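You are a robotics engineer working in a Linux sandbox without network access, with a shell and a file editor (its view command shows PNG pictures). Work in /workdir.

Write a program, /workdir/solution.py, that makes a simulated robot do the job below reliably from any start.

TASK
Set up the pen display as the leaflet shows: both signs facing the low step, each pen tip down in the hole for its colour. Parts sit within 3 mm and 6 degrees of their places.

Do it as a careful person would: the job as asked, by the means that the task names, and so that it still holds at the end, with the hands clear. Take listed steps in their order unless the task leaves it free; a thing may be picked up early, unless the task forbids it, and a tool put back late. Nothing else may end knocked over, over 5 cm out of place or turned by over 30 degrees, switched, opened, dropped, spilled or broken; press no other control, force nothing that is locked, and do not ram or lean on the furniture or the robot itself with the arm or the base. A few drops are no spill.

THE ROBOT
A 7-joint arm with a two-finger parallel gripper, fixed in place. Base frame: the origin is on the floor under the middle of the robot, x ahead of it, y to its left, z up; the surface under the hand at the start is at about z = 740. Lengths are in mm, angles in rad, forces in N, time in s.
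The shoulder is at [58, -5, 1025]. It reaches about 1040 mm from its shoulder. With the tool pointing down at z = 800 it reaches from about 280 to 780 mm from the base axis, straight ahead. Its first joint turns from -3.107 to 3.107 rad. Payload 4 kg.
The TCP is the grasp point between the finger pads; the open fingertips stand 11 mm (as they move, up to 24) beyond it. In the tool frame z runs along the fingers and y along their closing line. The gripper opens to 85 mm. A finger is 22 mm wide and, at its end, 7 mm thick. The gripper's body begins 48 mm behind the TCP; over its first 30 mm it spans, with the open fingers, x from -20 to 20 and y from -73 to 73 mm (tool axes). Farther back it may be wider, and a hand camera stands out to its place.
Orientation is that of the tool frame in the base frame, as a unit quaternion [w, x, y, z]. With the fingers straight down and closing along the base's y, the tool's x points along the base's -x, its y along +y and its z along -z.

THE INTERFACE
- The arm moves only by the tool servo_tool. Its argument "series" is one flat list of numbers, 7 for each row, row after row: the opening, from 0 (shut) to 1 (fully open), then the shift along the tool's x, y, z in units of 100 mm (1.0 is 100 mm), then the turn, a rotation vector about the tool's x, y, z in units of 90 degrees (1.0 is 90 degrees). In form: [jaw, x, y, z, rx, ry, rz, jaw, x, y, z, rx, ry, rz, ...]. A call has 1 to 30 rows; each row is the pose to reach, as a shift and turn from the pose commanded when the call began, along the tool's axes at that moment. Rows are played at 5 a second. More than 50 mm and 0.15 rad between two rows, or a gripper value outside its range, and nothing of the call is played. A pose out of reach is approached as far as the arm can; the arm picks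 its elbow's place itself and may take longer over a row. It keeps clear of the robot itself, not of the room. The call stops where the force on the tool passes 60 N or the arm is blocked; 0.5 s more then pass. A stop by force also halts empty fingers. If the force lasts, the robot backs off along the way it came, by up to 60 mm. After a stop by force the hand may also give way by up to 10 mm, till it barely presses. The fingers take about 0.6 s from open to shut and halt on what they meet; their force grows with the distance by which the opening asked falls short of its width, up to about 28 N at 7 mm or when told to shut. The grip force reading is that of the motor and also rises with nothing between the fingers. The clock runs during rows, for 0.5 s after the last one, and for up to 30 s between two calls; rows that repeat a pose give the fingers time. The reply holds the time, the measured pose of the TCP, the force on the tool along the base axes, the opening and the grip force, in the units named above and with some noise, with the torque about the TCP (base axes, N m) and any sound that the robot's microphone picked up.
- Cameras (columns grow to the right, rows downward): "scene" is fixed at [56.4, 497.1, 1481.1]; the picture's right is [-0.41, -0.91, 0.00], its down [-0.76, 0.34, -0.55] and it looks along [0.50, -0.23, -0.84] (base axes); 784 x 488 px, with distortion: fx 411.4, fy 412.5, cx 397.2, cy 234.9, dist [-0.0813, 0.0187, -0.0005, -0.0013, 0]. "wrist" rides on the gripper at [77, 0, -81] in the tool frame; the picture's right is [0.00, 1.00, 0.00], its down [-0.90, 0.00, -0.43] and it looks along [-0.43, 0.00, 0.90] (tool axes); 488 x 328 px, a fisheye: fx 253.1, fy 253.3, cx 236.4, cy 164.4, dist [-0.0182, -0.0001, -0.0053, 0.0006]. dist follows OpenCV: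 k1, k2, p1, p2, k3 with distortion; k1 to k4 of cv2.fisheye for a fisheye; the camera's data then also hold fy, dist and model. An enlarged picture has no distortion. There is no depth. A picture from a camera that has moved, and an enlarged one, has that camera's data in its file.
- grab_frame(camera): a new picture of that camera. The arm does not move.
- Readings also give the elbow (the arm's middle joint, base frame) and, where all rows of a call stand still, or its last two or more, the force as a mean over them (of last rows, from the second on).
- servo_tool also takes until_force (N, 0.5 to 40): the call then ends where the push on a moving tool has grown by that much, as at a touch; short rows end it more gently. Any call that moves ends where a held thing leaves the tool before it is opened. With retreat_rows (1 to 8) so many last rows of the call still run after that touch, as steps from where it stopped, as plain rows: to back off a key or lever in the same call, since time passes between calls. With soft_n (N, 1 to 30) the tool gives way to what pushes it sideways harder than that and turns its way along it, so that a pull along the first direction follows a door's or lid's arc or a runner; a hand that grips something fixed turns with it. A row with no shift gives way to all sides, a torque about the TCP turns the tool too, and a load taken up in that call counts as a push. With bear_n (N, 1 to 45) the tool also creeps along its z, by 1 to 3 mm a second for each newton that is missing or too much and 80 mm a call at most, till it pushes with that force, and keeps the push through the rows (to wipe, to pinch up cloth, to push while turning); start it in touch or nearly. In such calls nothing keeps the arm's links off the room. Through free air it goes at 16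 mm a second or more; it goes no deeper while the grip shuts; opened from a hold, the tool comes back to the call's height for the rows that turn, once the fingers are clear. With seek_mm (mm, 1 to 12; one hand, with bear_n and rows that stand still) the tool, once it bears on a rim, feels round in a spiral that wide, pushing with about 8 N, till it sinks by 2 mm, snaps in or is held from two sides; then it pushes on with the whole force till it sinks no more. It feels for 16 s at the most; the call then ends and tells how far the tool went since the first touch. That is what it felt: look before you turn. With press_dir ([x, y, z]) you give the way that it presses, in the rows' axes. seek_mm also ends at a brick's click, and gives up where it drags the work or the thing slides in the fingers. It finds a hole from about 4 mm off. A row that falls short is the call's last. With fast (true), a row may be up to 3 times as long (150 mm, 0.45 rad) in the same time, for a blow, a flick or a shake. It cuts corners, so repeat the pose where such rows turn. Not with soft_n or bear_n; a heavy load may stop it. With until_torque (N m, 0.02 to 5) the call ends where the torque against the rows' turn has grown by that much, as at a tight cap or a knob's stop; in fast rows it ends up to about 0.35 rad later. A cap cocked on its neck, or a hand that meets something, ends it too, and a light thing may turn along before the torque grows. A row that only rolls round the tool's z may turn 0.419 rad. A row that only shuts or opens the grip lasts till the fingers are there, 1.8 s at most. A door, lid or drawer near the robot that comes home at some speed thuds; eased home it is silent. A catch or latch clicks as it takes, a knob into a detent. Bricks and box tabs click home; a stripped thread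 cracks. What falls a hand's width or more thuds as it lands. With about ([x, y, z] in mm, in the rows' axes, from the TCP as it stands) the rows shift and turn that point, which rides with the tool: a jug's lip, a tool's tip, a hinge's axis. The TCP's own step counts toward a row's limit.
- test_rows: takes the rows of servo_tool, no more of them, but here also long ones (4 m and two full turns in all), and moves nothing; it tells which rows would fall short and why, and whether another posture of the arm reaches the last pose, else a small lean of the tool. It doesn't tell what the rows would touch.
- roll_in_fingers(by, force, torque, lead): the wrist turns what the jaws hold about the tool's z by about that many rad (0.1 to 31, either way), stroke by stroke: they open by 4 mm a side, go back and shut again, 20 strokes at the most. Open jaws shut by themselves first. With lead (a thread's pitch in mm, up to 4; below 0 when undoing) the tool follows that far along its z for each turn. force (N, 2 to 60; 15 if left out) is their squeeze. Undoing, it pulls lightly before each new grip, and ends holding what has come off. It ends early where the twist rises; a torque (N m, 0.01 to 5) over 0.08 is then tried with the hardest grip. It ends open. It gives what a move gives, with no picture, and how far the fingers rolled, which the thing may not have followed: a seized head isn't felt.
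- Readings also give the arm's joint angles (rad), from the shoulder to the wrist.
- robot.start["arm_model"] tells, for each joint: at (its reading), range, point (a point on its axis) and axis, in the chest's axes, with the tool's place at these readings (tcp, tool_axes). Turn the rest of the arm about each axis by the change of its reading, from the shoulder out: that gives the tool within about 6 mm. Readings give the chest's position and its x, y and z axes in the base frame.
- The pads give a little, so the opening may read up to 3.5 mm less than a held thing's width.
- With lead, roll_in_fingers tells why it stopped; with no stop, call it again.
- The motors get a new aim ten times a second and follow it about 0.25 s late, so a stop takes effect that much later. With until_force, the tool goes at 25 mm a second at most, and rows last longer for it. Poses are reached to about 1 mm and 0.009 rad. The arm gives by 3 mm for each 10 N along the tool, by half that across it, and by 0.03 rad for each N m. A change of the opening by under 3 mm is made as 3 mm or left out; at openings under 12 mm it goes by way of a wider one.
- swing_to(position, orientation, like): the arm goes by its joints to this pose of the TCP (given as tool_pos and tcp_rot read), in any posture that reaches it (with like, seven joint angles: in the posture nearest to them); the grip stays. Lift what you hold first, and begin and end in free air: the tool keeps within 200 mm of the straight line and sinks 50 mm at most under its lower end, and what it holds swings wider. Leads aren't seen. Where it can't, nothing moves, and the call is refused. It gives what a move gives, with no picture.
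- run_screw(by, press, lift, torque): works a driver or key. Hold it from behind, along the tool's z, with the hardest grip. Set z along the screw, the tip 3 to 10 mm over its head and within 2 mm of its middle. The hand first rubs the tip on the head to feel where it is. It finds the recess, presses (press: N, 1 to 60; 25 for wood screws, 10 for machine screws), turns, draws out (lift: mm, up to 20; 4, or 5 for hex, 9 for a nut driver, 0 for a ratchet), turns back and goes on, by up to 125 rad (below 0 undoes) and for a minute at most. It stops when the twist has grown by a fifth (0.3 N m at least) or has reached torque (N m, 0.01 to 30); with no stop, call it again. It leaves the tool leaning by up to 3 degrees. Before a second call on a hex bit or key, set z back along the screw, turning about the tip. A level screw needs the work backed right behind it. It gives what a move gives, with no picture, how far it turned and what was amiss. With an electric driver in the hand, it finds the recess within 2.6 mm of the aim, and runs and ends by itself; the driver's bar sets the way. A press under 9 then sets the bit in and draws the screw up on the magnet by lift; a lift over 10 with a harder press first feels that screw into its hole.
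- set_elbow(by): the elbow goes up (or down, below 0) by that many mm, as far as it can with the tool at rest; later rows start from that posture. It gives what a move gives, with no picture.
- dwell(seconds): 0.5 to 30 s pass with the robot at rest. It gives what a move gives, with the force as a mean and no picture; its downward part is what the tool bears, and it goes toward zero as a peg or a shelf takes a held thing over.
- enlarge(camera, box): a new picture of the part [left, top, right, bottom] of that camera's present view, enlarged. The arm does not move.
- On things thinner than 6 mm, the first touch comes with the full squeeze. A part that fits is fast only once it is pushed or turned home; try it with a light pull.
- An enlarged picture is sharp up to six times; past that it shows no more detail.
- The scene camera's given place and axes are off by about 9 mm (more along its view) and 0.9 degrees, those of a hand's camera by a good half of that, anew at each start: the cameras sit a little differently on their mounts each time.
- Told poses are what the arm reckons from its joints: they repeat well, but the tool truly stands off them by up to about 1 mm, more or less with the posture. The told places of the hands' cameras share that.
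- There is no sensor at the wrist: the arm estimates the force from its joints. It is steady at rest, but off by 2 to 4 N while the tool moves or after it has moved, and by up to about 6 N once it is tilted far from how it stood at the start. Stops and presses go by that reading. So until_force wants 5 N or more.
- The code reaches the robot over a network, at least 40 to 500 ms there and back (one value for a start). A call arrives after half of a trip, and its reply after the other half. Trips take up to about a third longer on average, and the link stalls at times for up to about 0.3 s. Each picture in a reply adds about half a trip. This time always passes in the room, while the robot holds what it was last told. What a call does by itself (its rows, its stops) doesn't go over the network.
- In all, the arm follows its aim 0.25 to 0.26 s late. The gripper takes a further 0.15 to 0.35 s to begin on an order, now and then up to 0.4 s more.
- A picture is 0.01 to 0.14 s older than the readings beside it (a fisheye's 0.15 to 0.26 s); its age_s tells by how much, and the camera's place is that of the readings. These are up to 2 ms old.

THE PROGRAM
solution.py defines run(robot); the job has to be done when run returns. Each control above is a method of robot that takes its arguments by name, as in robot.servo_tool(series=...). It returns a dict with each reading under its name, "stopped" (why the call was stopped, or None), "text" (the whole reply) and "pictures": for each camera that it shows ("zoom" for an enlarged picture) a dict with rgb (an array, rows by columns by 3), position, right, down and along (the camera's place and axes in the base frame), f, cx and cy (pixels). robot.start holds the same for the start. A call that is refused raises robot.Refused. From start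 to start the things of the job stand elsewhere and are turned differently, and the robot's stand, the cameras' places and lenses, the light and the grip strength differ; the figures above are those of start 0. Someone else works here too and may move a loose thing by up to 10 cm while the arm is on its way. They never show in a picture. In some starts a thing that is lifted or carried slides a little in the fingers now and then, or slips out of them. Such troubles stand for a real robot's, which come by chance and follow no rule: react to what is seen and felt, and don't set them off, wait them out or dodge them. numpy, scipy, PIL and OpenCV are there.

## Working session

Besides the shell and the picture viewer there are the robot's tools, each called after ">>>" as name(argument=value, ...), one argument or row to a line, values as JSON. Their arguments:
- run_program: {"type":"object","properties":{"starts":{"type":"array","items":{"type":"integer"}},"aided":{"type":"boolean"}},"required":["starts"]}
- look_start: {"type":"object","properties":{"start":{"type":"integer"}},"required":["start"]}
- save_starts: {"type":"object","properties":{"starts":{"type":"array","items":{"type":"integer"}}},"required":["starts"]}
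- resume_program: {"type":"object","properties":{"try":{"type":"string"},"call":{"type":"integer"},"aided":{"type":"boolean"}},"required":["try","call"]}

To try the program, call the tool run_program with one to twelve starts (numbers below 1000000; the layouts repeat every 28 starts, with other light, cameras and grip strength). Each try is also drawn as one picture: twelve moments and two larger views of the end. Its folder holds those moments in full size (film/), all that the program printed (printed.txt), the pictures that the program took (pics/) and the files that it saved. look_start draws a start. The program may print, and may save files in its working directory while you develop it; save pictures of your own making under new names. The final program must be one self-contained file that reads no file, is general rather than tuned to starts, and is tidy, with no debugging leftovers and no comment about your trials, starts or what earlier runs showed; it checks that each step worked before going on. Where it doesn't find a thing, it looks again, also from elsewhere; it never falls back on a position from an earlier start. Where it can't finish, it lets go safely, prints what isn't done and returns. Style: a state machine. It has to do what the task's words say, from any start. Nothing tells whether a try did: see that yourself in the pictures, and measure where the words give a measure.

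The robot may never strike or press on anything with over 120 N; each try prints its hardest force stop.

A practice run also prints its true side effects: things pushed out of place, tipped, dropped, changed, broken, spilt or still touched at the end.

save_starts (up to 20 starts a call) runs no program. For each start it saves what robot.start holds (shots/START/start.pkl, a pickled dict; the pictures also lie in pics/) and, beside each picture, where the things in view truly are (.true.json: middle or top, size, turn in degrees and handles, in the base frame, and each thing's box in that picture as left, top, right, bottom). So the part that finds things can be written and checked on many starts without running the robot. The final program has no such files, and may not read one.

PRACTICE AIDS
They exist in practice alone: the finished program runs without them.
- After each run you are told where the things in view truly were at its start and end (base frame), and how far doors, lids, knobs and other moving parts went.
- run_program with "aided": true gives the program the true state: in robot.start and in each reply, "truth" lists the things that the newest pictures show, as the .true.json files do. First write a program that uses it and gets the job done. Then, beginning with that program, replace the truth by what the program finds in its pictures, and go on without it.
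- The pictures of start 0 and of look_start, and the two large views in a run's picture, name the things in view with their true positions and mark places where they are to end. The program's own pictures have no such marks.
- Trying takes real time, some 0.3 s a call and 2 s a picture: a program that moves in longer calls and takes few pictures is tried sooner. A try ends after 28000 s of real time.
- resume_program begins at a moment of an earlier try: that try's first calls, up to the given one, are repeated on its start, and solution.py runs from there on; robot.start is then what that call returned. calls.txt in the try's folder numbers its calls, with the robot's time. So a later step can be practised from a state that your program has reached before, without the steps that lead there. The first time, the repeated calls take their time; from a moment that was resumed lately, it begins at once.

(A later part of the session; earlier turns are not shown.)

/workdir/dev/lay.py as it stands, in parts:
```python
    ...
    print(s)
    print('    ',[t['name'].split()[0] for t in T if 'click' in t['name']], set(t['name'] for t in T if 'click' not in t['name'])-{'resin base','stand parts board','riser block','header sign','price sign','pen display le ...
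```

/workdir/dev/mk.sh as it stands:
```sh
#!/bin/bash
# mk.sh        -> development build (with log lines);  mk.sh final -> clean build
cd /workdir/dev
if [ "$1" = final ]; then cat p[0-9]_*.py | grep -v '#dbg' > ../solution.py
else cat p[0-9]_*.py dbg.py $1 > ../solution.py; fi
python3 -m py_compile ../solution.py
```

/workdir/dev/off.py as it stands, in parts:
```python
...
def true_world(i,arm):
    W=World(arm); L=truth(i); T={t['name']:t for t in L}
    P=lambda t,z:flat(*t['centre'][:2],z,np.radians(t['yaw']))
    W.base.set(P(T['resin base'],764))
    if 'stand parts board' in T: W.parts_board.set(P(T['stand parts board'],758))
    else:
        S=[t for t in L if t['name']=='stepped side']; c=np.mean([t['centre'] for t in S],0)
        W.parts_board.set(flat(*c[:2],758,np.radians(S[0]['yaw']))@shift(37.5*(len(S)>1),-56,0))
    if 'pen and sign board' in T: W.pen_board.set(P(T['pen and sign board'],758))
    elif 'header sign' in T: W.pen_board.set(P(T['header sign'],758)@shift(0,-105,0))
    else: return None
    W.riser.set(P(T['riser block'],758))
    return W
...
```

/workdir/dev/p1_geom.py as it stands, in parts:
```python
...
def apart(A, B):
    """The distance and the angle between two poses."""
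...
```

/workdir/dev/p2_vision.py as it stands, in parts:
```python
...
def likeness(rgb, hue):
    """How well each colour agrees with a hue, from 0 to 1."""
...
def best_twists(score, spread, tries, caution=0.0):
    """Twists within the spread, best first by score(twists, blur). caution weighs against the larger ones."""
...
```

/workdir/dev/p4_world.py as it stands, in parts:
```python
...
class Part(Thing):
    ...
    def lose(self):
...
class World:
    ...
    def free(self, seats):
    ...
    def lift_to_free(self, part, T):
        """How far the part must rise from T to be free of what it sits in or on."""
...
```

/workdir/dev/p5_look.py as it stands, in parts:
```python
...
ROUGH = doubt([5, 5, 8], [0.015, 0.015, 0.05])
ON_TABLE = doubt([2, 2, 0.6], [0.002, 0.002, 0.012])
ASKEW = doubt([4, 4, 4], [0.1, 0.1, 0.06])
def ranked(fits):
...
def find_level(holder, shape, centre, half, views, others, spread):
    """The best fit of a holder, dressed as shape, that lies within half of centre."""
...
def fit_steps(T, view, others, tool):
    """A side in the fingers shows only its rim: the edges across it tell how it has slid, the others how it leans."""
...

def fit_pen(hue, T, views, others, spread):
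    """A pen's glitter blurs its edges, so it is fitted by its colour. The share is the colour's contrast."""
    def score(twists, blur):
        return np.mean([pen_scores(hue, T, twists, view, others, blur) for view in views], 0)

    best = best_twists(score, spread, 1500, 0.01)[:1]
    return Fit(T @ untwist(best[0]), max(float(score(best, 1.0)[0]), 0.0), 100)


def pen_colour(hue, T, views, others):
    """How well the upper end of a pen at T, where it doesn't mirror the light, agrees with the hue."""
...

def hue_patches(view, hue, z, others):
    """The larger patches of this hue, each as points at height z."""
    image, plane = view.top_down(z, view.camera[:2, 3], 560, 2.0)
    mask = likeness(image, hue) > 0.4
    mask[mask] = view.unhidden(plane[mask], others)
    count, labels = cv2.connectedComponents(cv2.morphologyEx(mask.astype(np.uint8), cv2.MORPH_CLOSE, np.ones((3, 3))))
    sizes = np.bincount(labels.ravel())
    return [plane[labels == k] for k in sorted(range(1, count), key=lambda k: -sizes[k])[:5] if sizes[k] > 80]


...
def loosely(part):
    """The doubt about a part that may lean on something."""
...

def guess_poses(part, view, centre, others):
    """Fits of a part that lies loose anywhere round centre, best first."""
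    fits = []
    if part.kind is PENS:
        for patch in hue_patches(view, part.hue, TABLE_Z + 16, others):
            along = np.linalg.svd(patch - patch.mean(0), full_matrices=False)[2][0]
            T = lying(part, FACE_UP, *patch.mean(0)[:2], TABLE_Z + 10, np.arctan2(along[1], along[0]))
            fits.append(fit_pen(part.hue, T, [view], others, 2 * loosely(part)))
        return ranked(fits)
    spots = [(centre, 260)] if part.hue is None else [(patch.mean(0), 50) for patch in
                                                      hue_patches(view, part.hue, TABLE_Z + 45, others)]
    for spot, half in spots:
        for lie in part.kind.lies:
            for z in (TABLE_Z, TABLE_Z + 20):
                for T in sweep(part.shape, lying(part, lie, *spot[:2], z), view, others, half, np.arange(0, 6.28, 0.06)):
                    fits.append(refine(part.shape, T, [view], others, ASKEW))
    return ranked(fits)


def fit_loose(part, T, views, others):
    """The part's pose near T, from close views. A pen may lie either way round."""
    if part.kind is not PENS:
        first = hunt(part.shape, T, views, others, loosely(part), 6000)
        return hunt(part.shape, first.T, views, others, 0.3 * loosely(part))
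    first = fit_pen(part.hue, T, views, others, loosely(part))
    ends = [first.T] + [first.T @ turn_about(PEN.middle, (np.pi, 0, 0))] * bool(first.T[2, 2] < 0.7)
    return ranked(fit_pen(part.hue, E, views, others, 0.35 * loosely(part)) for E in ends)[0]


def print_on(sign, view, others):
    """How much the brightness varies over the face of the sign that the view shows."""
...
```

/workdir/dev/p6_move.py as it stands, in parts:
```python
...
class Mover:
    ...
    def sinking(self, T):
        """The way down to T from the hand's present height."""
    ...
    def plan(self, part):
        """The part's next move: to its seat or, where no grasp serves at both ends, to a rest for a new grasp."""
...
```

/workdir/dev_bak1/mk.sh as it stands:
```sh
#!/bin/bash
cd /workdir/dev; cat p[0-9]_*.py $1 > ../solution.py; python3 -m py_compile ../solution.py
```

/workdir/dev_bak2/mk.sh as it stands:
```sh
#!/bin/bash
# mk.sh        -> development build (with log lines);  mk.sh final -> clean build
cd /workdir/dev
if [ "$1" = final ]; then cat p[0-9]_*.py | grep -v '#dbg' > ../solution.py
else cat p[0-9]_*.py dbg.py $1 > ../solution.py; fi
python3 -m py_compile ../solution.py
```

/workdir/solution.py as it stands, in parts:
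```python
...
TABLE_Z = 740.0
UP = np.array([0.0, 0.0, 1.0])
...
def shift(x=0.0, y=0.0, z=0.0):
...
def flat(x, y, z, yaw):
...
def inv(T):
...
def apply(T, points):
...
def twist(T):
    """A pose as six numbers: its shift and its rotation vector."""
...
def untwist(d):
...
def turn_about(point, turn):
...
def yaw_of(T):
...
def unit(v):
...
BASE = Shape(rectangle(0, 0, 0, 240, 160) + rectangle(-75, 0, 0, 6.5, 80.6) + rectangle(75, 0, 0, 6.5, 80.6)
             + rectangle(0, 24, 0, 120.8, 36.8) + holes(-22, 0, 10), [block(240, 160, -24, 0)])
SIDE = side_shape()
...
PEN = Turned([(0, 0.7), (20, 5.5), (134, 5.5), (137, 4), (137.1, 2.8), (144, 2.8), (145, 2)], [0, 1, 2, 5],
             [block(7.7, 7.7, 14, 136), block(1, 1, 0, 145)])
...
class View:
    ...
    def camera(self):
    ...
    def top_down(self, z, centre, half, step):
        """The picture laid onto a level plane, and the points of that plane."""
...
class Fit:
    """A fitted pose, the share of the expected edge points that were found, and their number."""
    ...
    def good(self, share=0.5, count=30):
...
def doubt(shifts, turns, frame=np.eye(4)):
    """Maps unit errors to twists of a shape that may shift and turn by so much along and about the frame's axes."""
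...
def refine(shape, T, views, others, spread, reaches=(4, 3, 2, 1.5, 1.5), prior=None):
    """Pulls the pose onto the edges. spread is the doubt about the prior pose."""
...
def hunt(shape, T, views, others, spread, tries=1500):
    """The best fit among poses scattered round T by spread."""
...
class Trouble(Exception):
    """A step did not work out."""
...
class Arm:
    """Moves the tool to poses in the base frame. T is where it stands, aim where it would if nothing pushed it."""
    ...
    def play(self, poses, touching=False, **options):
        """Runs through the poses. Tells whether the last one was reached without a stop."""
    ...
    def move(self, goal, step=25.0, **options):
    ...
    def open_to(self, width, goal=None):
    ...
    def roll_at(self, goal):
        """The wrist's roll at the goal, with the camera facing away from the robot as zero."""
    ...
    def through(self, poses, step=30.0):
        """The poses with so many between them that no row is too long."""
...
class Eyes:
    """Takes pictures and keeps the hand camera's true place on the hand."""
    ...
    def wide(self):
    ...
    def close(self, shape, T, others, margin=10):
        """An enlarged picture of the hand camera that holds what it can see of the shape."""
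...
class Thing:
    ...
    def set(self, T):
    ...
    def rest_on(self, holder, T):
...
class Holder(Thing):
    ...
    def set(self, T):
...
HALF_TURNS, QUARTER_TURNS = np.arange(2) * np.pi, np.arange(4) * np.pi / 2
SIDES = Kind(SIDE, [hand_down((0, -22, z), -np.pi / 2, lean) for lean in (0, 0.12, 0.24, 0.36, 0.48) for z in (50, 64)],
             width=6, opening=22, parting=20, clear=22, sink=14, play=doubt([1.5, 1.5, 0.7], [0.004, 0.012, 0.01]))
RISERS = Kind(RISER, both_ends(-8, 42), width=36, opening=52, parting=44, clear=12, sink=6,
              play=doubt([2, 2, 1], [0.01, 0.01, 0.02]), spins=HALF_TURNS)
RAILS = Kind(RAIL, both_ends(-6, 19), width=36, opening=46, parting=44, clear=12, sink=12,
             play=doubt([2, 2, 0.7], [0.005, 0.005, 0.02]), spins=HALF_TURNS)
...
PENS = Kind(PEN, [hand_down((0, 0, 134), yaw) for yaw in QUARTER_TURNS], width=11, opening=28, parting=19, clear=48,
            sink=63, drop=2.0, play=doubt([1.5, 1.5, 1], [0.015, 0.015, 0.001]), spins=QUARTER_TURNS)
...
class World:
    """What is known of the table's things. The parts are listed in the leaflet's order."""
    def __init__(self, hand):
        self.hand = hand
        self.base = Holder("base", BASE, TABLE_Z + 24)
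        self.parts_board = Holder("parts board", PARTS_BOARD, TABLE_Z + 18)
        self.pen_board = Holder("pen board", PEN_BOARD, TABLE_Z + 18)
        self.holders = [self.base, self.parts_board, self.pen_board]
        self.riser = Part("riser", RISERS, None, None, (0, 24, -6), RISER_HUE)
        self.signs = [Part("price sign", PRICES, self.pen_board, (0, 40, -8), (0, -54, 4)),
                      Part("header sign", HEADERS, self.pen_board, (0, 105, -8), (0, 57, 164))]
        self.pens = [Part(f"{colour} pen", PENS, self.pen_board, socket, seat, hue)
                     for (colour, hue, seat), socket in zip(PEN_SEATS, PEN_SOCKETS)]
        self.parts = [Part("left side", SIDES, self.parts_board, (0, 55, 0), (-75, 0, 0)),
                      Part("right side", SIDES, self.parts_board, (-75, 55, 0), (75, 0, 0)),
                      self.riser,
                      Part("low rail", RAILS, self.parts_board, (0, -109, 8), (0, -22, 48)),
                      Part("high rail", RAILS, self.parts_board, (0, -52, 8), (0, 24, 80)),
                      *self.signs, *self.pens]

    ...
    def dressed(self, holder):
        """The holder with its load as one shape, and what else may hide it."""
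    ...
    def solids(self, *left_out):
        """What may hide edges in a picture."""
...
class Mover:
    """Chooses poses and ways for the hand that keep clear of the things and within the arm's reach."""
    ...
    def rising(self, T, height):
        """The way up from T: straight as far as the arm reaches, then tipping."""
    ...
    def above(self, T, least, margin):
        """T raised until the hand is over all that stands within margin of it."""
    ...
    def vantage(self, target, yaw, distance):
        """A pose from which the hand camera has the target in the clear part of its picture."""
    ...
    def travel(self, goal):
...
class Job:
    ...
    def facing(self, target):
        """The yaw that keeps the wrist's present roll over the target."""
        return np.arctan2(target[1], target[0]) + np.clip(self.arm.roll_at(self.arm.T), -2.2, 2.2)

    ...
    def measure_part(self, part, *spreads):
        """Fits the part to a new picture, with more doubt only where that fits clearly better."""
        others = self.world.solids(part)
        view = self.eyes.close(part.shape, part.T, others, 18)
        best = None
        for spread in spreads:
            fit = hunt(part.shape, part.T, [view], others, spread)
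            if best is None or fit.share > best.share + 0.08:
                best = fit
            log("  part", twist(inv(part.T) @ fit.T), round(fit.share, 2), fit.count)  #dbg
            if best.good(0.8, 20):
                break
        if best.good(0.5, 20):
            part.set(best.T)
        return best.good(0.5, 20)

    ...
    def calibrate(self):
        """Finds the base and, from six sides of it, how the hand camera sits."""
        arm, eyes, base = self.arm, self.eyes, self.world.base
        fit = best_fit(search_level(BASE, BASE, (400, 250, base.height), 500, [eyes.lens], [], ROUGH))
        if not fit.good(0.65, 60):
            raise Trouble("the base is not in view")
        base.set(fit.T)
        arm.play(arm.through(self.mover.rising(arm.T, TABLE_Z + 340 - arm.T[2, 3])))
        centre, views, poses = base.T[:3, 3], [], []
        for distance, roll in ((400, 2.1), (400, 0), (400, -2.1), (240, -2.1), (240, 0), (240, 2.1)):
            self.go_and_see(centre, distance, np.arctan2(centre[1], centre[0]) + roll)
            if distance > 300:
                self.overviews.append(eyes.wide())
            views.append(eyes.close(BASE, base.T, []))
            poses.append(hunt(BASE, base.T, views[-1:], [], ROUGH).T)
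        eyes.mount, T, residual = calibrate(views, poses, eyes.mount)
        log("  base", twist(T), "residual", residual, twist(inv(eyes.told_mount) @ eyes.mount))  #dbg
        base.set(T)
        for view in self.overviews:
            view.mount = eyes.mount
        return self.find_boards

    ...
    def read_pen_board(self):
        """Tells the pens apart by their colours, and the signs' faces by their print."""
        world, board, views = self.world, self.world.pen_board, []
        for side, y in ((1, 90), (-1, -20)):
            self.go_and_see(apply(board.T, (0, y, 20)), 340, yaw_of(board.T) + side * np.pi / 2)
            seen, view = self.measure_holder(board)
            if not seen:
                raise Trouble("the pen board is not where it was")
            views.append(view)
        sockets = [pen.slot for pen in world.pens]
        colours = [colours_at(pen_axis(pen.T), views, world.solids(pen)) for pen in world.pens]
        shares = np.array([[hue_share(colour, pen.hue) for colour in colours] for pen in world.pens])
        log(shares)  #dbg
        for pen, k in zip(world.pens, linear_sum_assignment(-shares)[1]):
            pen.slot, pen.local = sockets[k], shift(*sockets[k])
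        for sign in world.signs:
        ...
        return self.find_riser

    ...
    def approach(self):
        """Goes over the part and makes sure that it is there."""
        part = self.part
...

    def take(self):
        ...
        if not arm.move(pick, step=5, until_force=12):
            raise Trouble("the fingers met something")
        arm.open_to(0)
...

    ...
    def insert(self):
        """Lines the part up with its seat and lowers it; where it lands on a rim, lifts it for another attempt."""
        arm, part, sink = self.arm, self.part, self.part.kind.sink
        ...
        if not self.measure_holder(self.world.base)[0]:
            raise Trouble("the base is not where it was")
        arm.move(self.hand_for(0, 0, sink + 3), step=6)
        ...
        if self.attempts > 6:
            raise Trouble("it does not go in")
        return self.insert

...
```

```bash
cd /workdir/dev && python3 - <<'E'
s=open('p5_look.py').read()
s=s.replace('''def hue_patches(view, hue, z, others):
    """The larger patches of this hue, each as points at height z."""
    image, plane = view.top_down(z, view.camera[:2, 3], 560, 2.0)
    mask = likeness(image, hue) > 0.4
''','''def hue_patches(view, hue, z, width, others):
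    """The larger patches of this hue that are less wide than width, each as points at height z."""
    image, plane = view.top_down(z, view.camera[:2, 3], 560, 2.0)
    mask = cv2.morphologyEx(likeness(image, hue), cv2.MORPH_TOPHAT, np.ones((width // 2, width // 2))) > 0.25
''').replace("TABLE_Z + 16, others)","TABLE_Z + 16, 26, others)").replace("TABLE_Z + 45, others)]","TABLE_Z + 45, 110, others)]")
s=s.replace('''def guess_poses(''','''def fit_near(part, T, views, others, spread):
    if part.kind is PENS:
        return fit_pen(part.hue, T, views, others, spread)
    return hunt(part.shape, T, views, others, spread)


def guess_poses(''')
s=s.replace('''The share is the colour's contrast."""''','''The colour's contrast stands for the share."""''')
s=s.replace("return Fit(T @ untwist(best[0]), max(float(score(best, 1.0)[0]), 0.0), 100)","return Fit(T @ untwist(best[0]), np.sqrt(max(score(best, 1.0)[0], 0.0) * 1.4), 100)")
s=s.replace('''    if part.kind is not PENS:
        first = hunt(part.shape, T, views, others, loosely(part), 6000)
        return hunt(part.shape, first.T, views, others, 0.3 * loosely(part))
    first = fit_pen(part.hue, T, views, others, loosely(part))
    ends = [first.T] + [first.T @ turn_about(PEN.middle, (np.pi, 0, 0))] * bool(first.T[2, 2] < 0.7)
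    return ranked(fit_pen(part.hue, E, views, others, 0.35 * loosely(part)) for E in ends)[0]
''','''    starts = [fit_near(part, T, views, others, loosely(part), 6000).T]
    if part.kind is PENS and T[2, 2] < 0.7:
        starts.append(starts[0] @ turn_about(PEN.middle, (np.pi, 0, 0)))
    fits = ranked(fit_near(part, start, views, others, 0.35 * loosely(part)) for start in starts)
    log("  loose", [round(fit.share, 3) for fit in fits])  #dbg
    return fits[0]
''')
s=s.replace("def fit_near(part, T, views, others, spread):","def fit_near(part, T, views, others, spread, tries=1500):").replace("return fit_pen(part.hue, T, views, others, spread)\n    return hunt(part.shape, T, views, others, spread)","return fit_pen(part.hue, T, views, others, spread, tries)\n    return hunt(part.shape, T, views, others, spread, tries)")
s=s.replace("def fit_pen(hue, T, views, others, spread):","def fit_pen(hue, T, views, others, spread, tries=1500):").replace("best_twists(score, spread, 1500, 0.01)","best_twists(score, spread, tries, 0.01)")
open('p5_look.py','w').write(s)
E
cat > p7_job.py <<'E'


# ---------------------------------------------------------------- the job

TROUBLES_PER_PART, TROUBLES_IN_ALL = 5, 20

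# Where a part is set down, attempt after attempt: steps along and across the fingers' pads.
NUDGES = [(0, 0), (0, 0), (1, 0), (-1, 0), (0, 0.6), (0, -0.6), (2, 0), (-2, 0), (0, 0)]


class Job:
    """The state machine. Each state does one step, checks it and returns the next state, or raises Trouble."""

    def __init__(self, robot):
        self.robot = robot
        self.arm = Arm(robot)
        self.eyes = Eyes(robot, self.arm)
        self.world = World(self.arm)
        self.mover = Mover(self.arm, self.world)
        self.overviews = []
        self.part = self.transfer = self.last_pose = self.origin = None
        self.attempts = self.troubles = 0
        self.surveyed = False

    def run(self):
        state = self.find_base
        state = resume(self) or state  #dbg
        while state:
            hook(self, state)  #dbg
            try:
                state = state()
            except (Trouble, self.robot.Refused) as trouble:
                print(f"{state.__name__} {self.part.name if self.part else ''}: {trouble}")
                log("TROUBLE", trouble, self.arm.reply["t"], self.arm.width, self.arm.reply["stopped"])  #dbg
                state = self.after_trouble(state)
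        missing = [part.name for part in self.world.parts if not part.done]
        print("Not done: " + ", ".join(missing) if missing else "The pen display is set up.")
        verdict(self)  #dbg

    def after_trouble(self, state):
        self.troubles += 1
        if self.part:
            self.part.troubles += 1
        if state == self.park:
            return None
        if state == self.put_back or self.troubles > TROUBLES_IN_ALL + 2:
            return self.park
        return self.recover

    # ---- looking

    def facing(self, target):
        """The yaw that keeps the wrist's present roll over the target."""
        return np.arctan2(target[1], target[0]) + np.clip(self.arm.roll_at(self.arm.T), -2.2, 2.2)

    def go_and_see(self, target, distance, yaw=None):
        self.mover.travel(self.mover.vantage(target, self.facing(target) if yaw is None else yaw, distance))

    def look_round(self, centre, radius):
        """Goes over centre and then round it, and yields a wide view from each place."""
        bearing = np.arctan2(centre[1], centre[0])
        spots = [(0, 0)] + [(radius * np.cos(bearing + a), radius * np.sin(bearing + a)) for a in (1.57, 3.14, -1.57, 0)]
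        for k, spot in enumerate(spots):
            target = np.array([*np.add(centre[:2], spot), TABLE_Z])
            target[:2] = unit(target[:2]) * np.clip(np.linalg.norm(target[:2]), 380, 700)
            self.go_and_see(target, 420, np.arctan2(target[1], target[0]) + 1.3 * (-1) ** k)
            yield self.eyes.wide()

    def spot_holder(self, holder, views, centre, half):
        """Searches the views for the holder. Tells whether it is there."""
        shape, others = self.world.dressed(holder)
        spread = ON_TABLE if self.surveyed or holder is not self.world.base else ROUGH
        fit = refine(shape, find_level(holder, shape, centre, half, views, others, spread).T, views, others, spread)
        log("  spot", holder.name, twist(fit.T), round(fit.share, 2), fit.count)  #dbg
        if fit.good(0.6, 100):
            holder.set(fit.T)
        return fit.good(0.6, 100)

    def find_holder(self, holder, centre, half):
        if not any(self.spot_holder(holder, [view], centre, half) for view in self.look_round(centre, 0.6 * half)):
            raise Trouble(f"the {holder.name} is nowhere to be seen")

    def measure_holder(self, holder):
        """Fits the holder and its load to a new picture. Returns that view, or None if the holder isn't there."""
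        shape, others = self.world.dressed(holder)
        view = self.eyes.close(shape, holder.T, others)
        fit = hunt(shape, flat(*holder.T[:2, 3], holder.height, yaw_of(holder.T)), [view], others, ON_TABLE)
        log("  holder", holder.name, twist(inv(holder.T) @ fit.T), round(fit.share, 2), fit.count)  #dbg
        if not fit.good(0.62):
            return None
        holder.set(fit.T)
        return view

    def measure_part(self, part, *spreads):
        """Fits the part to a new picture, with more doubt only where that fits clearly better."""
        others = self.world.solids(part)
        view = self.eyes.close(part.shape, part.T, others, 18)
        best = None
        for spread in spreads:
            fit = fit_near(part, part.T, [view], others, spread)
            if best is None or fit.share > best.share + 0.08:
                best = fit
            log("  part", twist(inv(part.T) @ fit.T), round(fit.share, 2), fit.count)  #dbg
            if best.good(0.75, 20):
                break
        seen = best.good(0.45 if part.kind is PENS else 0.6, 20)
        if seen and part.kind is not PENS:
            part.set(best.T)
        return seen

    def measure_held(self):
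        """Follows a part that has slid in the fingers, as far as the camera can tell."""
        part, tool = self.part, inv(self.part.local)
        if self.transfer.grasp.width > 20:
            self.measure_part(part, doubt([1.5, 0.5, 1.5], [0.006, 0.02, 0.006], tool),
                              doubt([5, 0.5, 7], [0.01, 0.12, 0.01], tool))
        elif part.kind is SIDES:
            others = self.world.solids(part)
            fit = fit_steps(part.T, self.eyes.close(SIDE, part.T, others, 18), others, tool)
            log("  steps", twist(inv(part.T) @ fit.T), round(fit.share, 2), fit.count)  #dbg
            part.set(fit.T)
        elif part.kind is not PENS:
            self.measure_part(part, doubt([2.5, 0.5, 0.01], [0.006, 1e-4, 0.006], shift(*tool[:3, 3])))

    def settle(self, part, seat, seated):
        """Notes the part as sitting in the seat if it was measured there. Tells whether it was."""
        off = twist(inv(seat.holder.T @ seated) @ part.T)
        log("  settle", off)  #dbg
        if part.kind is not PENS and (np.linalg.norm(off[:3]) > 2.4 or np.linalg.norm(off[3:]) > 0.07):
            return False
        part.sit(seat, seated)
        return True

    # ---- states: getting to know the table

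    def find_base(self):
        arm, base = self.arm, self.world.base
        self.part, self.surveyed, self.overviews = None, False, []
        found = not self.troubles and self.spot_holder(base, [self.eyes.lens], arm.T[:3, 3], 500)
        arm.play(arm.through(self.mover.rising(arm.T, TABLE_Z + 340 - arm.T[2, 3])))
        if not found:
            self.find_holder(base, arm.T[:3, 3], 500)
        return self.calibrate

    def calibrate(self):
        """Learns from six views of the base how the hand camera sits."""
        eyes, base = self.eyes, self.world.base
        centre, views, fits = base.T[:3, 3], [], []
        for distance, roll in ((400, 2.1), (400, 0), (400, -2.1), (240, -2.1), (240, 0), (240, 2.1)):
            self.go_and_see(centre, distance, np.arctan2(centre[1], centre[0]) + roll)
            if distance > 300:
                self.overviews.append(eyes.wide())
            views.append(eyes.close(BASE, base.T, [], 16))
            fit = find_level(base, BASE, centre, 45, views[-1:], [], 2 * ROUGH)
            fits.append(hunt(BASE, fit.T, views[-1:], [], ROUGH))
        mount, T, residual = calibrate(views, [fit.T for fit in fits], eyes.mount)
        log("  base", twist(T), "residual", residual, [round(f.share, 2) for f in fits], twist(inv(eyes.told_mount) @ mount))  #dbg
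        if residual > 2.0:
            raise Trouble("the views of the base disagree")
        eyes.mount = mount
        base.set(T)
        for view in self.overviews:
            view.mount = mount
        return self.find_boards

    def find_boards(self):
        centre = self.world.base.centre
        for board in (self.world.pen_board, self.world.parts_board):
            if not self.spot_holder(board, self.overviews, centre, 500):
                self.find_holder(board, centre, 500)
        return self.read_pen_board

    def read_pen_board(self):
        """Tells the pens apart by their colours, and the signs' faces by their print."""
        world, board, views = self.world, self.world.pen_board, []
        for side, y in ((1, 70), (-1, -20)):
            self.go_and_see(apply(board.T, (0, y, 20)), 360, yaw_of(board.T) + side * np.pi / 2)
            views.append(self.measure_holder(board))
        if not all(views):
            raise Trouble("the pen board is not where it was")
        shares = np.array([[pen_colour(pen.hue, other.T, views, world.solids(other)) for other in world.pens]
                           for pen in world.pens])
        sockets = [world.pens[k].place for k in linear_sum_assignment(-shares)[1]]
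        log("  colours", shares[linear_sum_assignment(-shares)])  #dbg
        for pen, socket in zip(world.pens, sockets):
            pen.sit(socket, socket.local)
        for sign in world.signs:
            back, front = (print_on(sign, view, world.solids(sign)) for view in views)
            log("  print", back, front)  #dbg
            if back > 2 * front:
                sign.local = sign.local @ flat(0, 0, 0, np.pi)
        self.surveyed, self.part, self.last_pose = True, world.riser, world.parts_board.T @ shift(70, 60)
        return self.search

    # ---- states: moving one part

    def choose(self):
        """Takes the next part in the leaflet's order. Without a part of the stand, nothing can follow."""
        for self.part in self.world.parts:
            if not self.part.done and self.part.troubles < TROUBLES_PER_PART:
                return self.approach if self.part.known else self.search
            if not self.part.done and self.part.kind in (SIDES, RISERS, RAILS):
                return self.park
        self.part = None
        return self.inspect

    def approach(self):
        """Goes over the part and makes sure that it is there."""
        part = self.part
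        self.transfer = self.mover.plan(part)
        log("  plan", self.transfer.seat.holder.name, self.transfer.info)  #dbg
        self.arm.jaw = self.transfer.grasp.opening / 85
        self.mover.travel(self.mover.above(part.T @ self.transfer.grasp.T, 50, 60))
        if part.kind is PENS and part.holder and not self.measure_holder(part.holder):
            raise Trouble(f"the {part.holder.name} is not where it was")
        if not self.measure_part(part, part.kind.play, 2.5 * part.kind.play):
            raise Trouble("it is not where it was")
        return self.take

    def take(self):
        arm, part, grasp = self.arm, self.part, self.transfer.grasp
        pick, lift = part.T @ grasp.T, self.world.lift_to_free(part, part.T)
        arm.play(arm.through(self.mover.sinking(pick @ shift(0, 0, -30)), 20))
        if not arm.move(pick, step=5, until_force=12):
            log("  touch", twist(inv(pick) @ arm.T))  #dbg
            if apart(pick, arm.T)[0] > 4:
                raise Trouble("the fingers met something")
            arm.move(shift(0, 0, 1.5) @ arm.aim)
        arm.open_to(0)
        log("  grip", arm.width, arm.force, twist(inv(pick) @ arm.T))  #dbg
        if not -3.7 < arm.width - grasp.width < 2.5:
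            raise Trouble("the fingers closed on something else")
        self.origin = arm.T
        part.rest_on(arm, part.T)
        part.local[1, 3] -= apply(part.local, grasp.T[:3, 3])[1]
        arm.move(shift(0, 0, lift) @ arm.aim, step=8)
        return self.carry

    def hand_for(self, height, aside=(0, 0, 0)):
        """The tool's pose that puts the held part so high over its seat."""
        seat = self.transfer.seat
        tipped = seat.T @ turn_about((0, 0, 16), (seat.tilt, 0, 0)) @ shift(0, 0, height) @ inv(seat.T)
        return shift(*aside) @ tipped @ self.transfer.T @ inv(self.part.local)

    def height(self):
        return self.part.T[2, 3] - self.transfer.T[2, 3]

    def lower(self, poses, force):
        """Lowers the part until it touches. A touch higher than the seat's rim shows that it has slid by so much."""
        if self.arm.play(poses, until_force=force):
            return
        excess = self.height() - self.transfer.seat.sink - 1.5
        log("  felt", self.height(), self.arm.force, str(self.arm.reply["stopped"])[:30])  #dbg
        if excess > 32:
            raise Trouble("something is in the way")
        if excess > 1:
            self.part.set(shift(0, 0, -excess) @ self.part.T)

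    def carry(self):
        """Brings the part over its seat, looks whether that is still there, and goes down to it."""
        seat, self.attempts = self.transfer.seat, 0
        aside = -8 * seat.holder.T[:3, 1] * (self.part.kind is RAILS)
        self.mover.travel(self.mover.above(self.hand_for(seat.sink + 8, aside), 15, 25))
        self.measure_held()
        if not self.measure_holder(seat.holder):
            return self.follow_holder
        self.lower(self.arm.through(self.mover.sinking(self.hand_for(seat.sink + 8, aside)), 5), 12)
        return self.insert

    def follow_holder(self):
        """Finds the base or board again, with the part in the hand."""
        holder = self.transfer.seat.holder
        self.part.troubles += 1
        self.find_holder(holder, holder.centre, 200)
        return self.carry if self.part.troubles < TROUBLES_PER_PART else self.put_back

    def insert(self):
        """Lines the part up with its seat and lowers it; where it lands on a rim, lifts it for another attempt."""
        arm, seat, pen = self.arm, self.transfer.seat, self.part.kind is PENS
        if self.height() < seat.sink + 5:
            arm.move(shift(0, 0, seat.sink + 8 - self.height()) @ arm.aim, step=6)
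        if self.attempts == len(NUDGES):
            raise Trouble("it does not go in")
        if not self.measure_holder(seat.holder):
            return self.follow_holder
        across = unit(arm.T[:3, 1] * (1, 1, 0))
        aside = (6 if pen else 2) * np.dot(NUDGES[self.attempts], [np.cross(across, UP), across])
        self.attempts += 1
        arm.move(self.hand_for(seat.sink + 3, aside), step=6)
        way = [self.hand_for(seat.sink - 20, aside), self.hand_for(seat.sink - 32), self.hand_for(seat.drop)] if pen \
            else [self.hand_for(seat.drop, aside)]
        self.lower(arm.through(way + way[-1:], 4 if pen else 2), 8)
        log("  down ", twist(inv(self.transfer.T) @ self.part.T), seat.holder.T[:3, :3].T @ arm.force)  #dbg
        self.measure_held()
        log("  seen ", twist(inv(self.transfer.T) @ self.part.T))  #dbg
        upright = apart(self.transfer.T, self.part.T)[1] < 0.06 + seat.tilt
        return self.release if upright and self.height() < seat.caught else self.insert

    def release(self):
        """Lets go and draws back. Behind a tipped part there is no room: there the hand leaves toward the front."""
        arm, seat = self.arm, self.transfer.seat
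        back = arm.aim
        if seat.tilt:
            arm.open_to(self.transfer.grasp.parting, shift(*-0.8 * seat.T[:3, 1]) @ arm.aim)
            back = turn_about(apply(arm.aim, (0, 0, 20)), (0.22 - seat.tilt) * seat.T[:3, 0]) @ arm.aim
        else:
            arm.open_to(self.transfer.grasp.parting)
        self.part.rest_on(seat.holder, self.transfer.T)
        way = self.mover.rising(back @ shift(0, 0, -30), 30)
        arm.play(arm.through([back] + way + way[-1:], 10))
        return self.check

    def check(self):
        """Sees whether the part sits in its seat. If it stands there askew, it is taken anew."""
        part = self.part
        if part in self.world.signs:
            self.go_and_see(part.centre, 230, yaw_of(part.holder.T) - np.pi / 2)
            self.measure_holder(part.holder)
        if not self.measure_part(part, part.kind.play, 2 * part.kind.play if part.kind is PENS else ASKEW):
            raise Trouble("it is not in its place")
        if not self.settle(part, self.transfer.seat, self.transfer.seated):
            part.troubles += 1
        return self.choose

    # ---- states: when something has gone wrong

    def recover(self):
        """Gets the hand clear, then carries on with the part or looks at everything again."""
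        arm, part = self.arm, self.part
        held = part is not None and part.holder is arm
        if held and arm.holding:
            return self.carry if part.troubles < TROUBLES_PER_PART - 1 and self.troubles < TROUBLES_IN_ALL else self.put_back
        if part is not None and part.known:
            self.last_pose = part.T
            part.rest_on(None, part.T)
            if held:
                part.lose()
        arm.open_to(max(arm.width + 6, 16))
        arm.play(arm.through(self.mover.rising(arm.aim, 45), 10))
        if self.troubles >= TROUBLES_IN_ALL:
            return self.park
        return self.survey if self.surveyed else self.find_base

    def survey(self):
        """Measures the base and the boards anew, and finds the one that has been moved."""
        for holder in self.world.holders:
            self.go_and_see(holder.centre, 400)
            if not self.measure_holder(holder):
                self.find_holder(holder, holder.centre, 200)
        return self.search if self.part and self.part.troubles < TROUBLES_PER_PART else self.choose

    def search(self):
        """Looks for the part all round its last place: lying loose, or in a seat."""
        part, world = self.part, self.world
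        part.lose()
        for view in self.look_round(self.last_pose[:3, 3], 220):
            others = world.solids(part)
            guesses = guess_poses(part, view, self.last_pose[:3, 3], others)
            for seat in world.free(world.rests[part.kind] + [part.seat]):
                T = min((seat.T @ flat(0, 0, 0, spin) for spin in HALF_TURNS), key=lambda T: apart(T, self.last_pose)[1])
                guesses.append(fit_near(part, T, [view], others, 2 * part.kind.play))
            guesses = [guess for guess in ranked(guesses) if guess.good(0.55)]
            log("  guesses", [(twist(g.T).round(1).tolist(), round(g.share, 2), g.count) for g in guesses[:4]])  #dbg
            for k, guess in enumerate(guesses[:4]):
                if all(apart(guess.T, other.T)[0] > 10 for other in guesses[:k]) and self.confirm(part, guess.T):
                    return self.choose
        part.troubles += 2
        raise Trouble("it is nowhere to be seen")

    def confirm(self, part, T):
        """Measures the part from two sides, if it is near T. Tells whether it is."""
        centre, others, views = apply(T, part.shape.middle), self.world.solids(part), []
        for roll in (1, -1) if self.arm.roll_at(self.arm.T) > 0 else (-1, 1):
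            self.go_and_see(centre, 250, np.arctan2(centre[1], centre[0]) + 1.2 * roll)
            views.append(self.eyes.close(part.shape, T, others, 30))
        fit = fit_loose(part, T, views, others)
        log("  confirm", twist(fit.T), round(fit.share, 2), fit.count)  #dbg
        if not fit.good(0.62):
            return False
        part.set(fit.T)
        for seat in self.world.free(self.world.rests[part.kind] + [part.seat]):
            for spin in part.kind.spins if seat is part.seat else QUARTER_TURNS:
                distance, angle = apart(seat.T @ flat(0, 0, 0, spin), fit.T)
                if distance < 12 and angle < 0.15 and self.settle(part, seat, seat.local @ flat(0, 0, 0, spin)):
                    return True
        return True

    def put_back(self):
        """Gives the part up: sets it down where it was taken."""
        arm, part = self.arm, self.part
        part.troubles = TROUBLES_PER_PART
        self.mover.travel(self.mover.above(self.origin, 30, 25))
        arm.play(arm.through(self.mover.sinking(self.origin), 4), until_force=8)
        arm.open_to(self.transfer.grasp.opening)
        part.rest_on(None, part.T)
        arm.play(arm.through(self.mover.rising(arm.aim @ shift(0, 0, -30), 30), 10))
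        return self.choose

    # ---- states: the end

    def inspect(self):
        """Looks the whole display over. A sign or pen that has left its place is set in again."""
        world, views = self.world, []
        for turn in (-0.6, 0.6):
            self.go_and_see(apply(world.base.T, (0, 0, 90)), 330, yaw_of(world.base.T) - np.pi / 2 + turn)
            views.append(self.measure_holder(world.base))
        if not all(views):
            raise Trouble("the base is not where it was")
        for part in world.signs + world.pens:
            if part.done:
                fit = fit_near(part, part.T, views, world.solids(part), 2 * part.kind.play)
                log("  inspect", part.name, twist(inv(part.T) @ fit.T), round(fit.share, 2), fit.count)  #dbg
                if not fit.good(0.45) or (part.kind is not PENS and apart(part.T, fit.T)[0] > 2.6):
                    self.part = part
                    raise Trouble("it has left its place")
        return self.park

    def park(self):
        """Leaves the hand empty, open and well over the table."""
        arm = self.arm
        if arm.holding:
            arm.move(shift(0, 0, TABLE_Z - arm.aim[2, 3]) @ arm.aim, step=5, until_force=8)
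            arm.open_to(arm.width + 14)
            self.part.lose()
        arm.play(arm.through(self.mover.rising(arm.aim, TABLE_Z + 340 - arm.aim[2, 3])))
        arm.open_to(85)
        return None


def run(robot):
    Job(robot).run()
E
cat > dbg.py <<'E'
import time, os, pickle, glob  #dbg
np.set_printoptions(precision=3, suppress=True, linewidth=190)  #dbg
def log(*a):  #dbg
    with open("log.txt", "a") as f: print(*a, file=f)  #dbg
exec(open("/workdir/dev/hooks.py").read()) if os.path.exists("/workdir/dev/hooks.py") else None  #dbg
E
cat > hooks.py <<'E'
FAULT = {}
def resume(job):
    log("cwd", os.getcwd(), sorted(job.robot.start.keys()))
    return None
def hook(job, state):
    log(f"[{job.arm.reply['t']:.0f}]", state.__name__, job.part.name if job.part else "")
def verdict(job):
    try:
        seen = {}
        for cam in ("scene", "wrist"):
            for t in job.robot.grab_frame(camera=cam).get("truth", []): seen[t["name"], tuple(t["centre"])] = t
        if not seen: return
        b = [t for t in seen.values() if t["name"] == "resin base"][0]
        B = job.world.base.T; out = []
        for p in job.world.parts:
            key = {"left side": "stepped side", "right side": "stepped side", "riser": "riser block", "low rail": "pen rail", "high rail": "pen rail"}.get(p.name, p.name.replace(" pen", " click pen"))
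            want = apply(p.seat.T, p.shape.middle)
            c = [t for t in seen.values() if t["name"] == key]
            if not c: out.append(p.name[:5] + "?"); continue
            t = min(c, key=lambda t: np.linalg.norm(t["centre"] - want)); d = np.linalg.norm(t["centre"] - want)
            if d > 2.4 or t["tilt"] > 4: out.append(f"{p.name} {d:.1f}mm {t['tilt']}deg")
        print("VERDICT", out or "ok")
    except Exception as e:
        print("verdict failed", repr(e))
E
./mk.sh && python3 -m pyflakes ../solution.py 2>/dev/null | head
```

```text
(no output)
```

>>> run_program(
  starts=[1,2],
  aided=true,
)

```text
start 1: the program ran to its end; ended at 648 s after 313 calls; force stops 0; side effects: none; picture: runs/015_start1/film.png
truly, at the start (base frame, mm): resin base middle [508.0, 450.0, 752.0], turned -153.0 degrees; stepped side middle [292.0, 702.0, 846.0], turned -51.0 degrees; stepped side middle [340.0, 644.0, 846.0], turned -51.0 degrees; riser block middle [388.0, 593.0, 777.0], turned 39.0 degrees; pen rail middle [213.0, 540.0, 770.0], turned -51.0 degrees; pen rail middle [257.0, 576.0, 770.0], turned -51.0 degrees; header sign middle [761.0, 316.0, 775.0], turned -42.0 degrees; price sign middle [717.0, 268.0, 766.0], turned -42.0 degrees; green click pen middle [666.0, 125.0, 830.0], turned -42.0 degrees; blue click pen middle [662.0, 209.0, 830.0], turned -42.0 degrees; purple click pen middle [579.0, 203.0, 830.0], turned -42.0 degrees; red click pen middle [708.0, 167.0, 830.0], turned -42.0 degrees; gold click pen middle [618.0, 250.0, 830.0], turned -42.0 degrees; pink click pen middle [622.0, 165.0, 830.0], turned -42.0 degrees; stand parts board middle [297.0, 609.0, 753.0], turned -51.0 degrees
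truly, at the end (base frame, mm): resin base middle [508.0, 450.0, 752.0], turned -153.0 degrees; stepped side middle [441.0, 416.0, 852.0], turned -153.0 degrees; stepped side middle [576.0, 483.0, 852.0], turned -153.0 degrees; riser block middle [519.0, 429.0, 777.0], turned 26.0 degrees; pen rail middle [499.0, 470.0, 816.0], turned -153.0 degrees; pen rail middle [519.0, 429.0, 848.0], turned -154.0 degrees; header sign middle [533.0, 400.0, 953.0], turned -153.0 degrees; price sign middle [484.0, 499.0, 784.0], turned -153.0 degrees; green click pen middle [553.0, 448.0, 862.0], turned 27.0 degrees; blue click pen middle [517.0, 430.0, 862.0], turned 27.0 degrees; purple click pen middle [483.0, 413.0, 862.0], turned 26.0 degrees; red click pen middle [534.0, 490.0, 830.0], turned 27.0 degrees; gold click pen middle [499.0, 472.0, 830.0], turned 27.0 degrees; pink click pen middle [461.0, 453.0, 830.0], turned 27.0 degrees; pen display leaflet middle [696.0, 669.0, 873.0], turned -48.0 degrees; stand parts board middle [297.0, 609.0, 753.0], turned -51.0 degrees
The pen display is set up.
VERDICT ok

start 2: the program ran to its end; ended at 703 s after 285 calls; force stops 0; side effects: none; picture: runs/015_start2/film.png
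truly, at the start (base frame, mm): resin base middle [332.0, 449.0, 752.0], turned 133.0 degrees; stepped side middle [184.0, 796.0, 846.0], turned -53.0 degrees; stepped side middle [229.0, 736.0, 846.0], turned -53.0 degrees; riser block middle [330.0, 651.0, 774.0], turned -64.0 degrees; pen rail middle [97.0, 637.0, 770.0], turned -53.0 degrees; pen rail middle [143.0, 672.0, 770.0], turned -53.0 degrees; header sign middle [666.0, 339.0, 775.0], turned -49.0 degrees; price sign middle [617.0, 296.0, 766.0], turned -49.0 degrees; green click pen middle [550.0, 160.0, 830.0], turned -49.0 degrees; blue click pen middle [556.0, 244.0, 830.0], turned -49.0 degrees; purple click pen middle [472.0, 248.0, 830.0], turned -49.0 degrees; red click pen middle [596.0, 197.0, 830.0], turned -49.0 degrees; gold click pen middle [516.0, 290.0, 830.0], turned -49.0 degrees; pink click pen middle [511.0, 205.0, 830.0], turned -49.0 degrees; pen and sign board middle [587.0, 270.0, 769.0], turned -49.0 degrees
truly, at the end (base frame, mm): resin base middle [332.0, 449.0, 752.0], turned 133.0 degrees; stepped side middle [280.0, 503.0, 852.0], turned 133.0 degrees; stepped side middle [382.0, 393.0, 852.0], turned 133.0 degrees; riser block middle [314.0, 433.0, 777.0], turned -47.0 degrees; pen rail middle [347.0, 464.0, 816.0], turned -47.0 degrees; pen rail middle [314.0, 433.0, 848.0], turned -47.0 degrees; header sign middle [290.0, 410.0, 953.0], turned 133.0 degrees; price sign middle [371.0, 486.0, 784.0], turned 133.0 degrees; green click pen middle [340.0, 404.0, 862.0], turned -47.0 degrees; blue click pen middle [312.0, 433.0, 862.0], turned -47.0 degrees; purple click pen middle [286.0, 461.0, 862.0], turned -47.0 degrees; red click pen middle [375.0, 432.0, 830.0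], turned -47.0 degrees; gold click pen middle [345.0, 464.0, 830.0], turned -47.0 degrees; pink click pen middle [320.0, 491.0, 830.0], turned -47.0 degrees; pen display leaflet middle [651.0, 598.0, 873.0], turned -42.0 degrees
The pen display is set up.
VERDICT ['red pen 3.1mm 3deg']
```

```bash
cd /workdir/dev; head -1 ../runs/015_start1/log.txt; sed -n 2,32p ../runs/015_start2/log.txt | cut -c1-200; grep -A75 "approach price" ../runs/015_start1/log.txt | cut -c1-150 | grep -v "way\|choose"; tail -12 ../runs/015_start2/log.txt
```

```text
cwd /workdir/runs/015_start1 ['arm_model', 'chest axes', 'chest position', 'elbow', 'force', 'grip_width', 'gripper_force', 'joint angles', 'pictures', 'stopped', 't', 'tcp_rot', 'text', 'tool_pos', 'truth', 'wrist_torque']
[0] find_base 
  spot base [318.944 450.325 773.716   0.     -0.026   2.314] 0.99 222
[4] calibrate 
  base [331.185 449.202 764.01    0.      0.      2.327] residual 0.7026742988042189 [np.float64(1.0), np.float64(1.0), np.float64(0.98), np.float64(0.99), np.float64(1.0), np.float64(0.62)] [ 6.103  
[44] find_boards 
  spot pen board [587.513 271.732 757.433  -0.      0.001  -0.847] 0.88 1616
  spot parts board [181.213 701.213 757.646  -0.      0.     -0.921] 0.9 2890
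[44] read_pen_board 
  holder pen board [ 1.053 -2.412  0.613 -0.001  0.    -0.001] 0.94 679
  holder pen board [-0.665  0.238 -0.687 -0.001 -0.     0.   ] 0.97 734
  colours [0.417 0.962 0.977 0.97  0.983 0.937]
  print 0.011070966720581055 0.05834782496094704
  print 0.010987227782607079 0.0856284350156784
[78] search riser
  guesses [([329.8, 643.7, 759.1, 0.0, 0.0, 1.9], np.float64(0.7), 194), ([338.2, 648.6, 739.3, 0.0, -0.1, 2.0], np.float64(0.67), 159), ([325.7, 655.1, 758.5, 0.1, 0.0, 1.9], np.float64(0.64), 179), 
  loose [np.float64(0.922)]
  confirm [325.973 654.739 755.627   0.294  -0.113   2.031] 0.92 474
[104] choose riser
[104] approach left side
  plan base [ 2.   0.  15.  25.1 -7.9 21. ]
  way 23.2 level 974
  part [ 1.237  2.025  0.149 -0.001 -0.003 -0.001] 0.97 343
[118] take left side
  grip 6.0 [-0.1  0.4  2.5] [-0.346  0.293 -0.554  0.    -0.002  0.005]
[127] carry left side
  way 14.8 level 897
  steps [-0.13   0.805  0.619  0.007 -0.002 -0.002] 0.68 88
  holder base [-0.149  0.12   0.424  0.    -0.001  0.   ] 1.0 361
[142] insert left side
  holder base [-0.258 -0.149  0.298  0.    -0.001 -0.   ] 0.99 314
  down  [-0.287  0.505 -0.191  0.007  0.003 -0.   ] [0.21  0.077 6.7  ]
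[283] approach price sign
  plan base [  1.    0.    1.5  -3.1 -12.8  15. ]
  part [ 0.237 -0.206  0.02   0.002 -0.    -0.   ] 0.98 175
[291] take price sign
  grip 4.1 [-0.6 -0.1  0.9] [-0.354  0.084 -0.423 -0.002 -0.     0.002]
[298] carry price sign
  part [ 0.179 -0.183 -0.    -0.    -0.    -0.003] 0.97 64
  holder base [ 0.992  0.16  -0.084 -0.001 -0.001 -0.001] 0.88 583
[311] insert price sign
  holder base [-0.076  0.182  0.37  -0.    -0.001  0.   ] 0.88 475
  down  [ 0.015  0.771  3.4    0.07  -0.004  0.002] [0.895 0.223 0.3  ]
  part [ 0.301 -0.059  0.    -0.    -0.    -0.   ] 0.95 63
  seen  [ 0.316  0.712  3.397  0.07  -0.004  0.001]
[316] release price sign
[320] check price sign
  holder base [ 0.436 -0.412 -0.198 -0.001 -0.    -0.002] 0.92 664
  part [-0.26   0.245 -0.196  0.002  0.     0.001] 0.96 245
  settle [-0.26   0.245 -0.196  0.002  0.     0.001]
[324] approach header sign
  plan pen board [20.   0.  16.2  1.5 -3.1 15. ]
  part [ 0.768  0.029  0.085  0.003  0.    -0.001] 1.0 96
[338] take header sign
  grip 4.1 [-2.5 -1.2  0.2] [ 0.19   0.119 -0.183 -0.002  0.004 -0.003]
[345] carry header sign
  part [ 0.134  0.402 -0.     0.     0.     0.002] 1.0 65
  holder pen board [ 0.573  0.029 -0.004  0.    -0.    -0.001] 0.91 211
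[353] insert header sign
  holder pen board [-0.418 -0.263 -0.165 -0.     0.     0.   ] 0.88 173
  down  [-0.478  0.387 -0.044 -0.     0.    -0.004] [-2.379 -4.213  3.2  ]
  part [ 0.155 -0.228  0.     0.     0.     0.001] 0.97 63
  seen  [-0.324  0.158 -0.044 -0.     0.    -0.003]
[357] release header sign
[361] check header sign
  holder pen board [ 0.03  -0.081  0.132  0.001  0.     0.   ] 0.96 337
  part [-0.795  0.748  0.099  0.005  0.    -0.   ] 0.98 207
  settle [-0.795  0.748  0.099  0.005  0.    -0.   ]
[368] approach header sign
  plan base [  1.    0.    1.5  30.  -12.4  15. ]
  part [-0.796  0.688  0.097 -0.001 -0.    -0.   ] 0.98 184
[381] take header sign
  grip 4.1 [-0.5 -0.1  1.7] [ 0.684  0.079 -0.584  0.004  0.001  0.001]
[389] carry header sign
  part [-0.003 -0.314 -0.     0.    -0.    -0.002] 0.97 64
  holder base [ 0.044  0.004 -0.504 -0.002 -0.     0.   ] 0.89 759
[400] insert header sign
  holder base [ 0.023 -0.165  0.627 -0.002  0.     0.001] 0.88 762
  down  [-0.405  0.234 -0.437 -0.     0.    -0.002] [0.894 1.789 2.4  ]
  part [ 0.255  0.181  0.    -0.    -0.    -0.   ] 0.96 91
  seen  [-0.15   0.415 -0.437 -0.001  0.    -0.002]
[406] release header sign
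[411] check header sign
  holder base [-0.124  0.087 -0.236 -0.    -0.    -0.001] 0.89 1131
  part [ 0.047 -0.153 -0.061  0.003 -0.    -0.   ] 0.99 268
  settle [ 0.047 -0.153 -0.061  0.003 -0.    -0.   ]
[415] approach green pen
  plan base [ 1.   3.1 11.3  3.  -2.2 47. ]
  holder pen board [ 0.006  0.354 -0.128  0.    -0.     0.   ] 0.97 416
  part [ 2.653 -2.122  1.297 -0.012 -0.033  0.   ] 0.67 100
  part [ 3.442 -4.092  0.092 -0.022 -0.042  0.   ] 0.68 100
[423] take green pen
  grip 11.3 [-1.3  1.7  2.4] [ 0.606  0.548 -1.207 -0.005 -0.002  0.002]
[431] carry green pen
  holder base [ 0.015 -0.036  0.019  0.    -0.    -0.   ] 0.92 1232
[442] insert green pen
  way 30.0 level 1103
  holder base [ 0.586  0.229  0.098  0.001 -0.001  0.002] 0.88 1183
  holder base [-0.317  0.437 -0.15   0.001 -0.    -0.001] 0.88 1142
  inspect price sign [0.032 0.222 0.295 0.017 0.    0.001] 0.88 433
  inspect header sign [ 0.075 -0.284  0.073  0.005 -0.001  0.003] 0.99 374
  inspect green pen [ 0.797 -3.344  3.08  -0.008 -0.024  0.   ] 0.74 100
  inspect blue pen [ 2.053  4.559  4.999  0.048 -0.032 -0.   ] 0.83 100
  inspect purple pen [ 2.139 -0.615  3.143  0.021 -0.012  0.   ] 0.81 100
  inspect red pen [ 1.485 -0.841  5.291  0.031  0.017  0.   ] 0.82 100
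  inspect gold pen [-0.987  2.754  4.735  0.055 -0.02  -0.   ] 0.81 100
  inspect pink pen [ 3.454 -1.744  4.89   0.024 -0.007 -0.   ] 0.75 100
[696] park 
```

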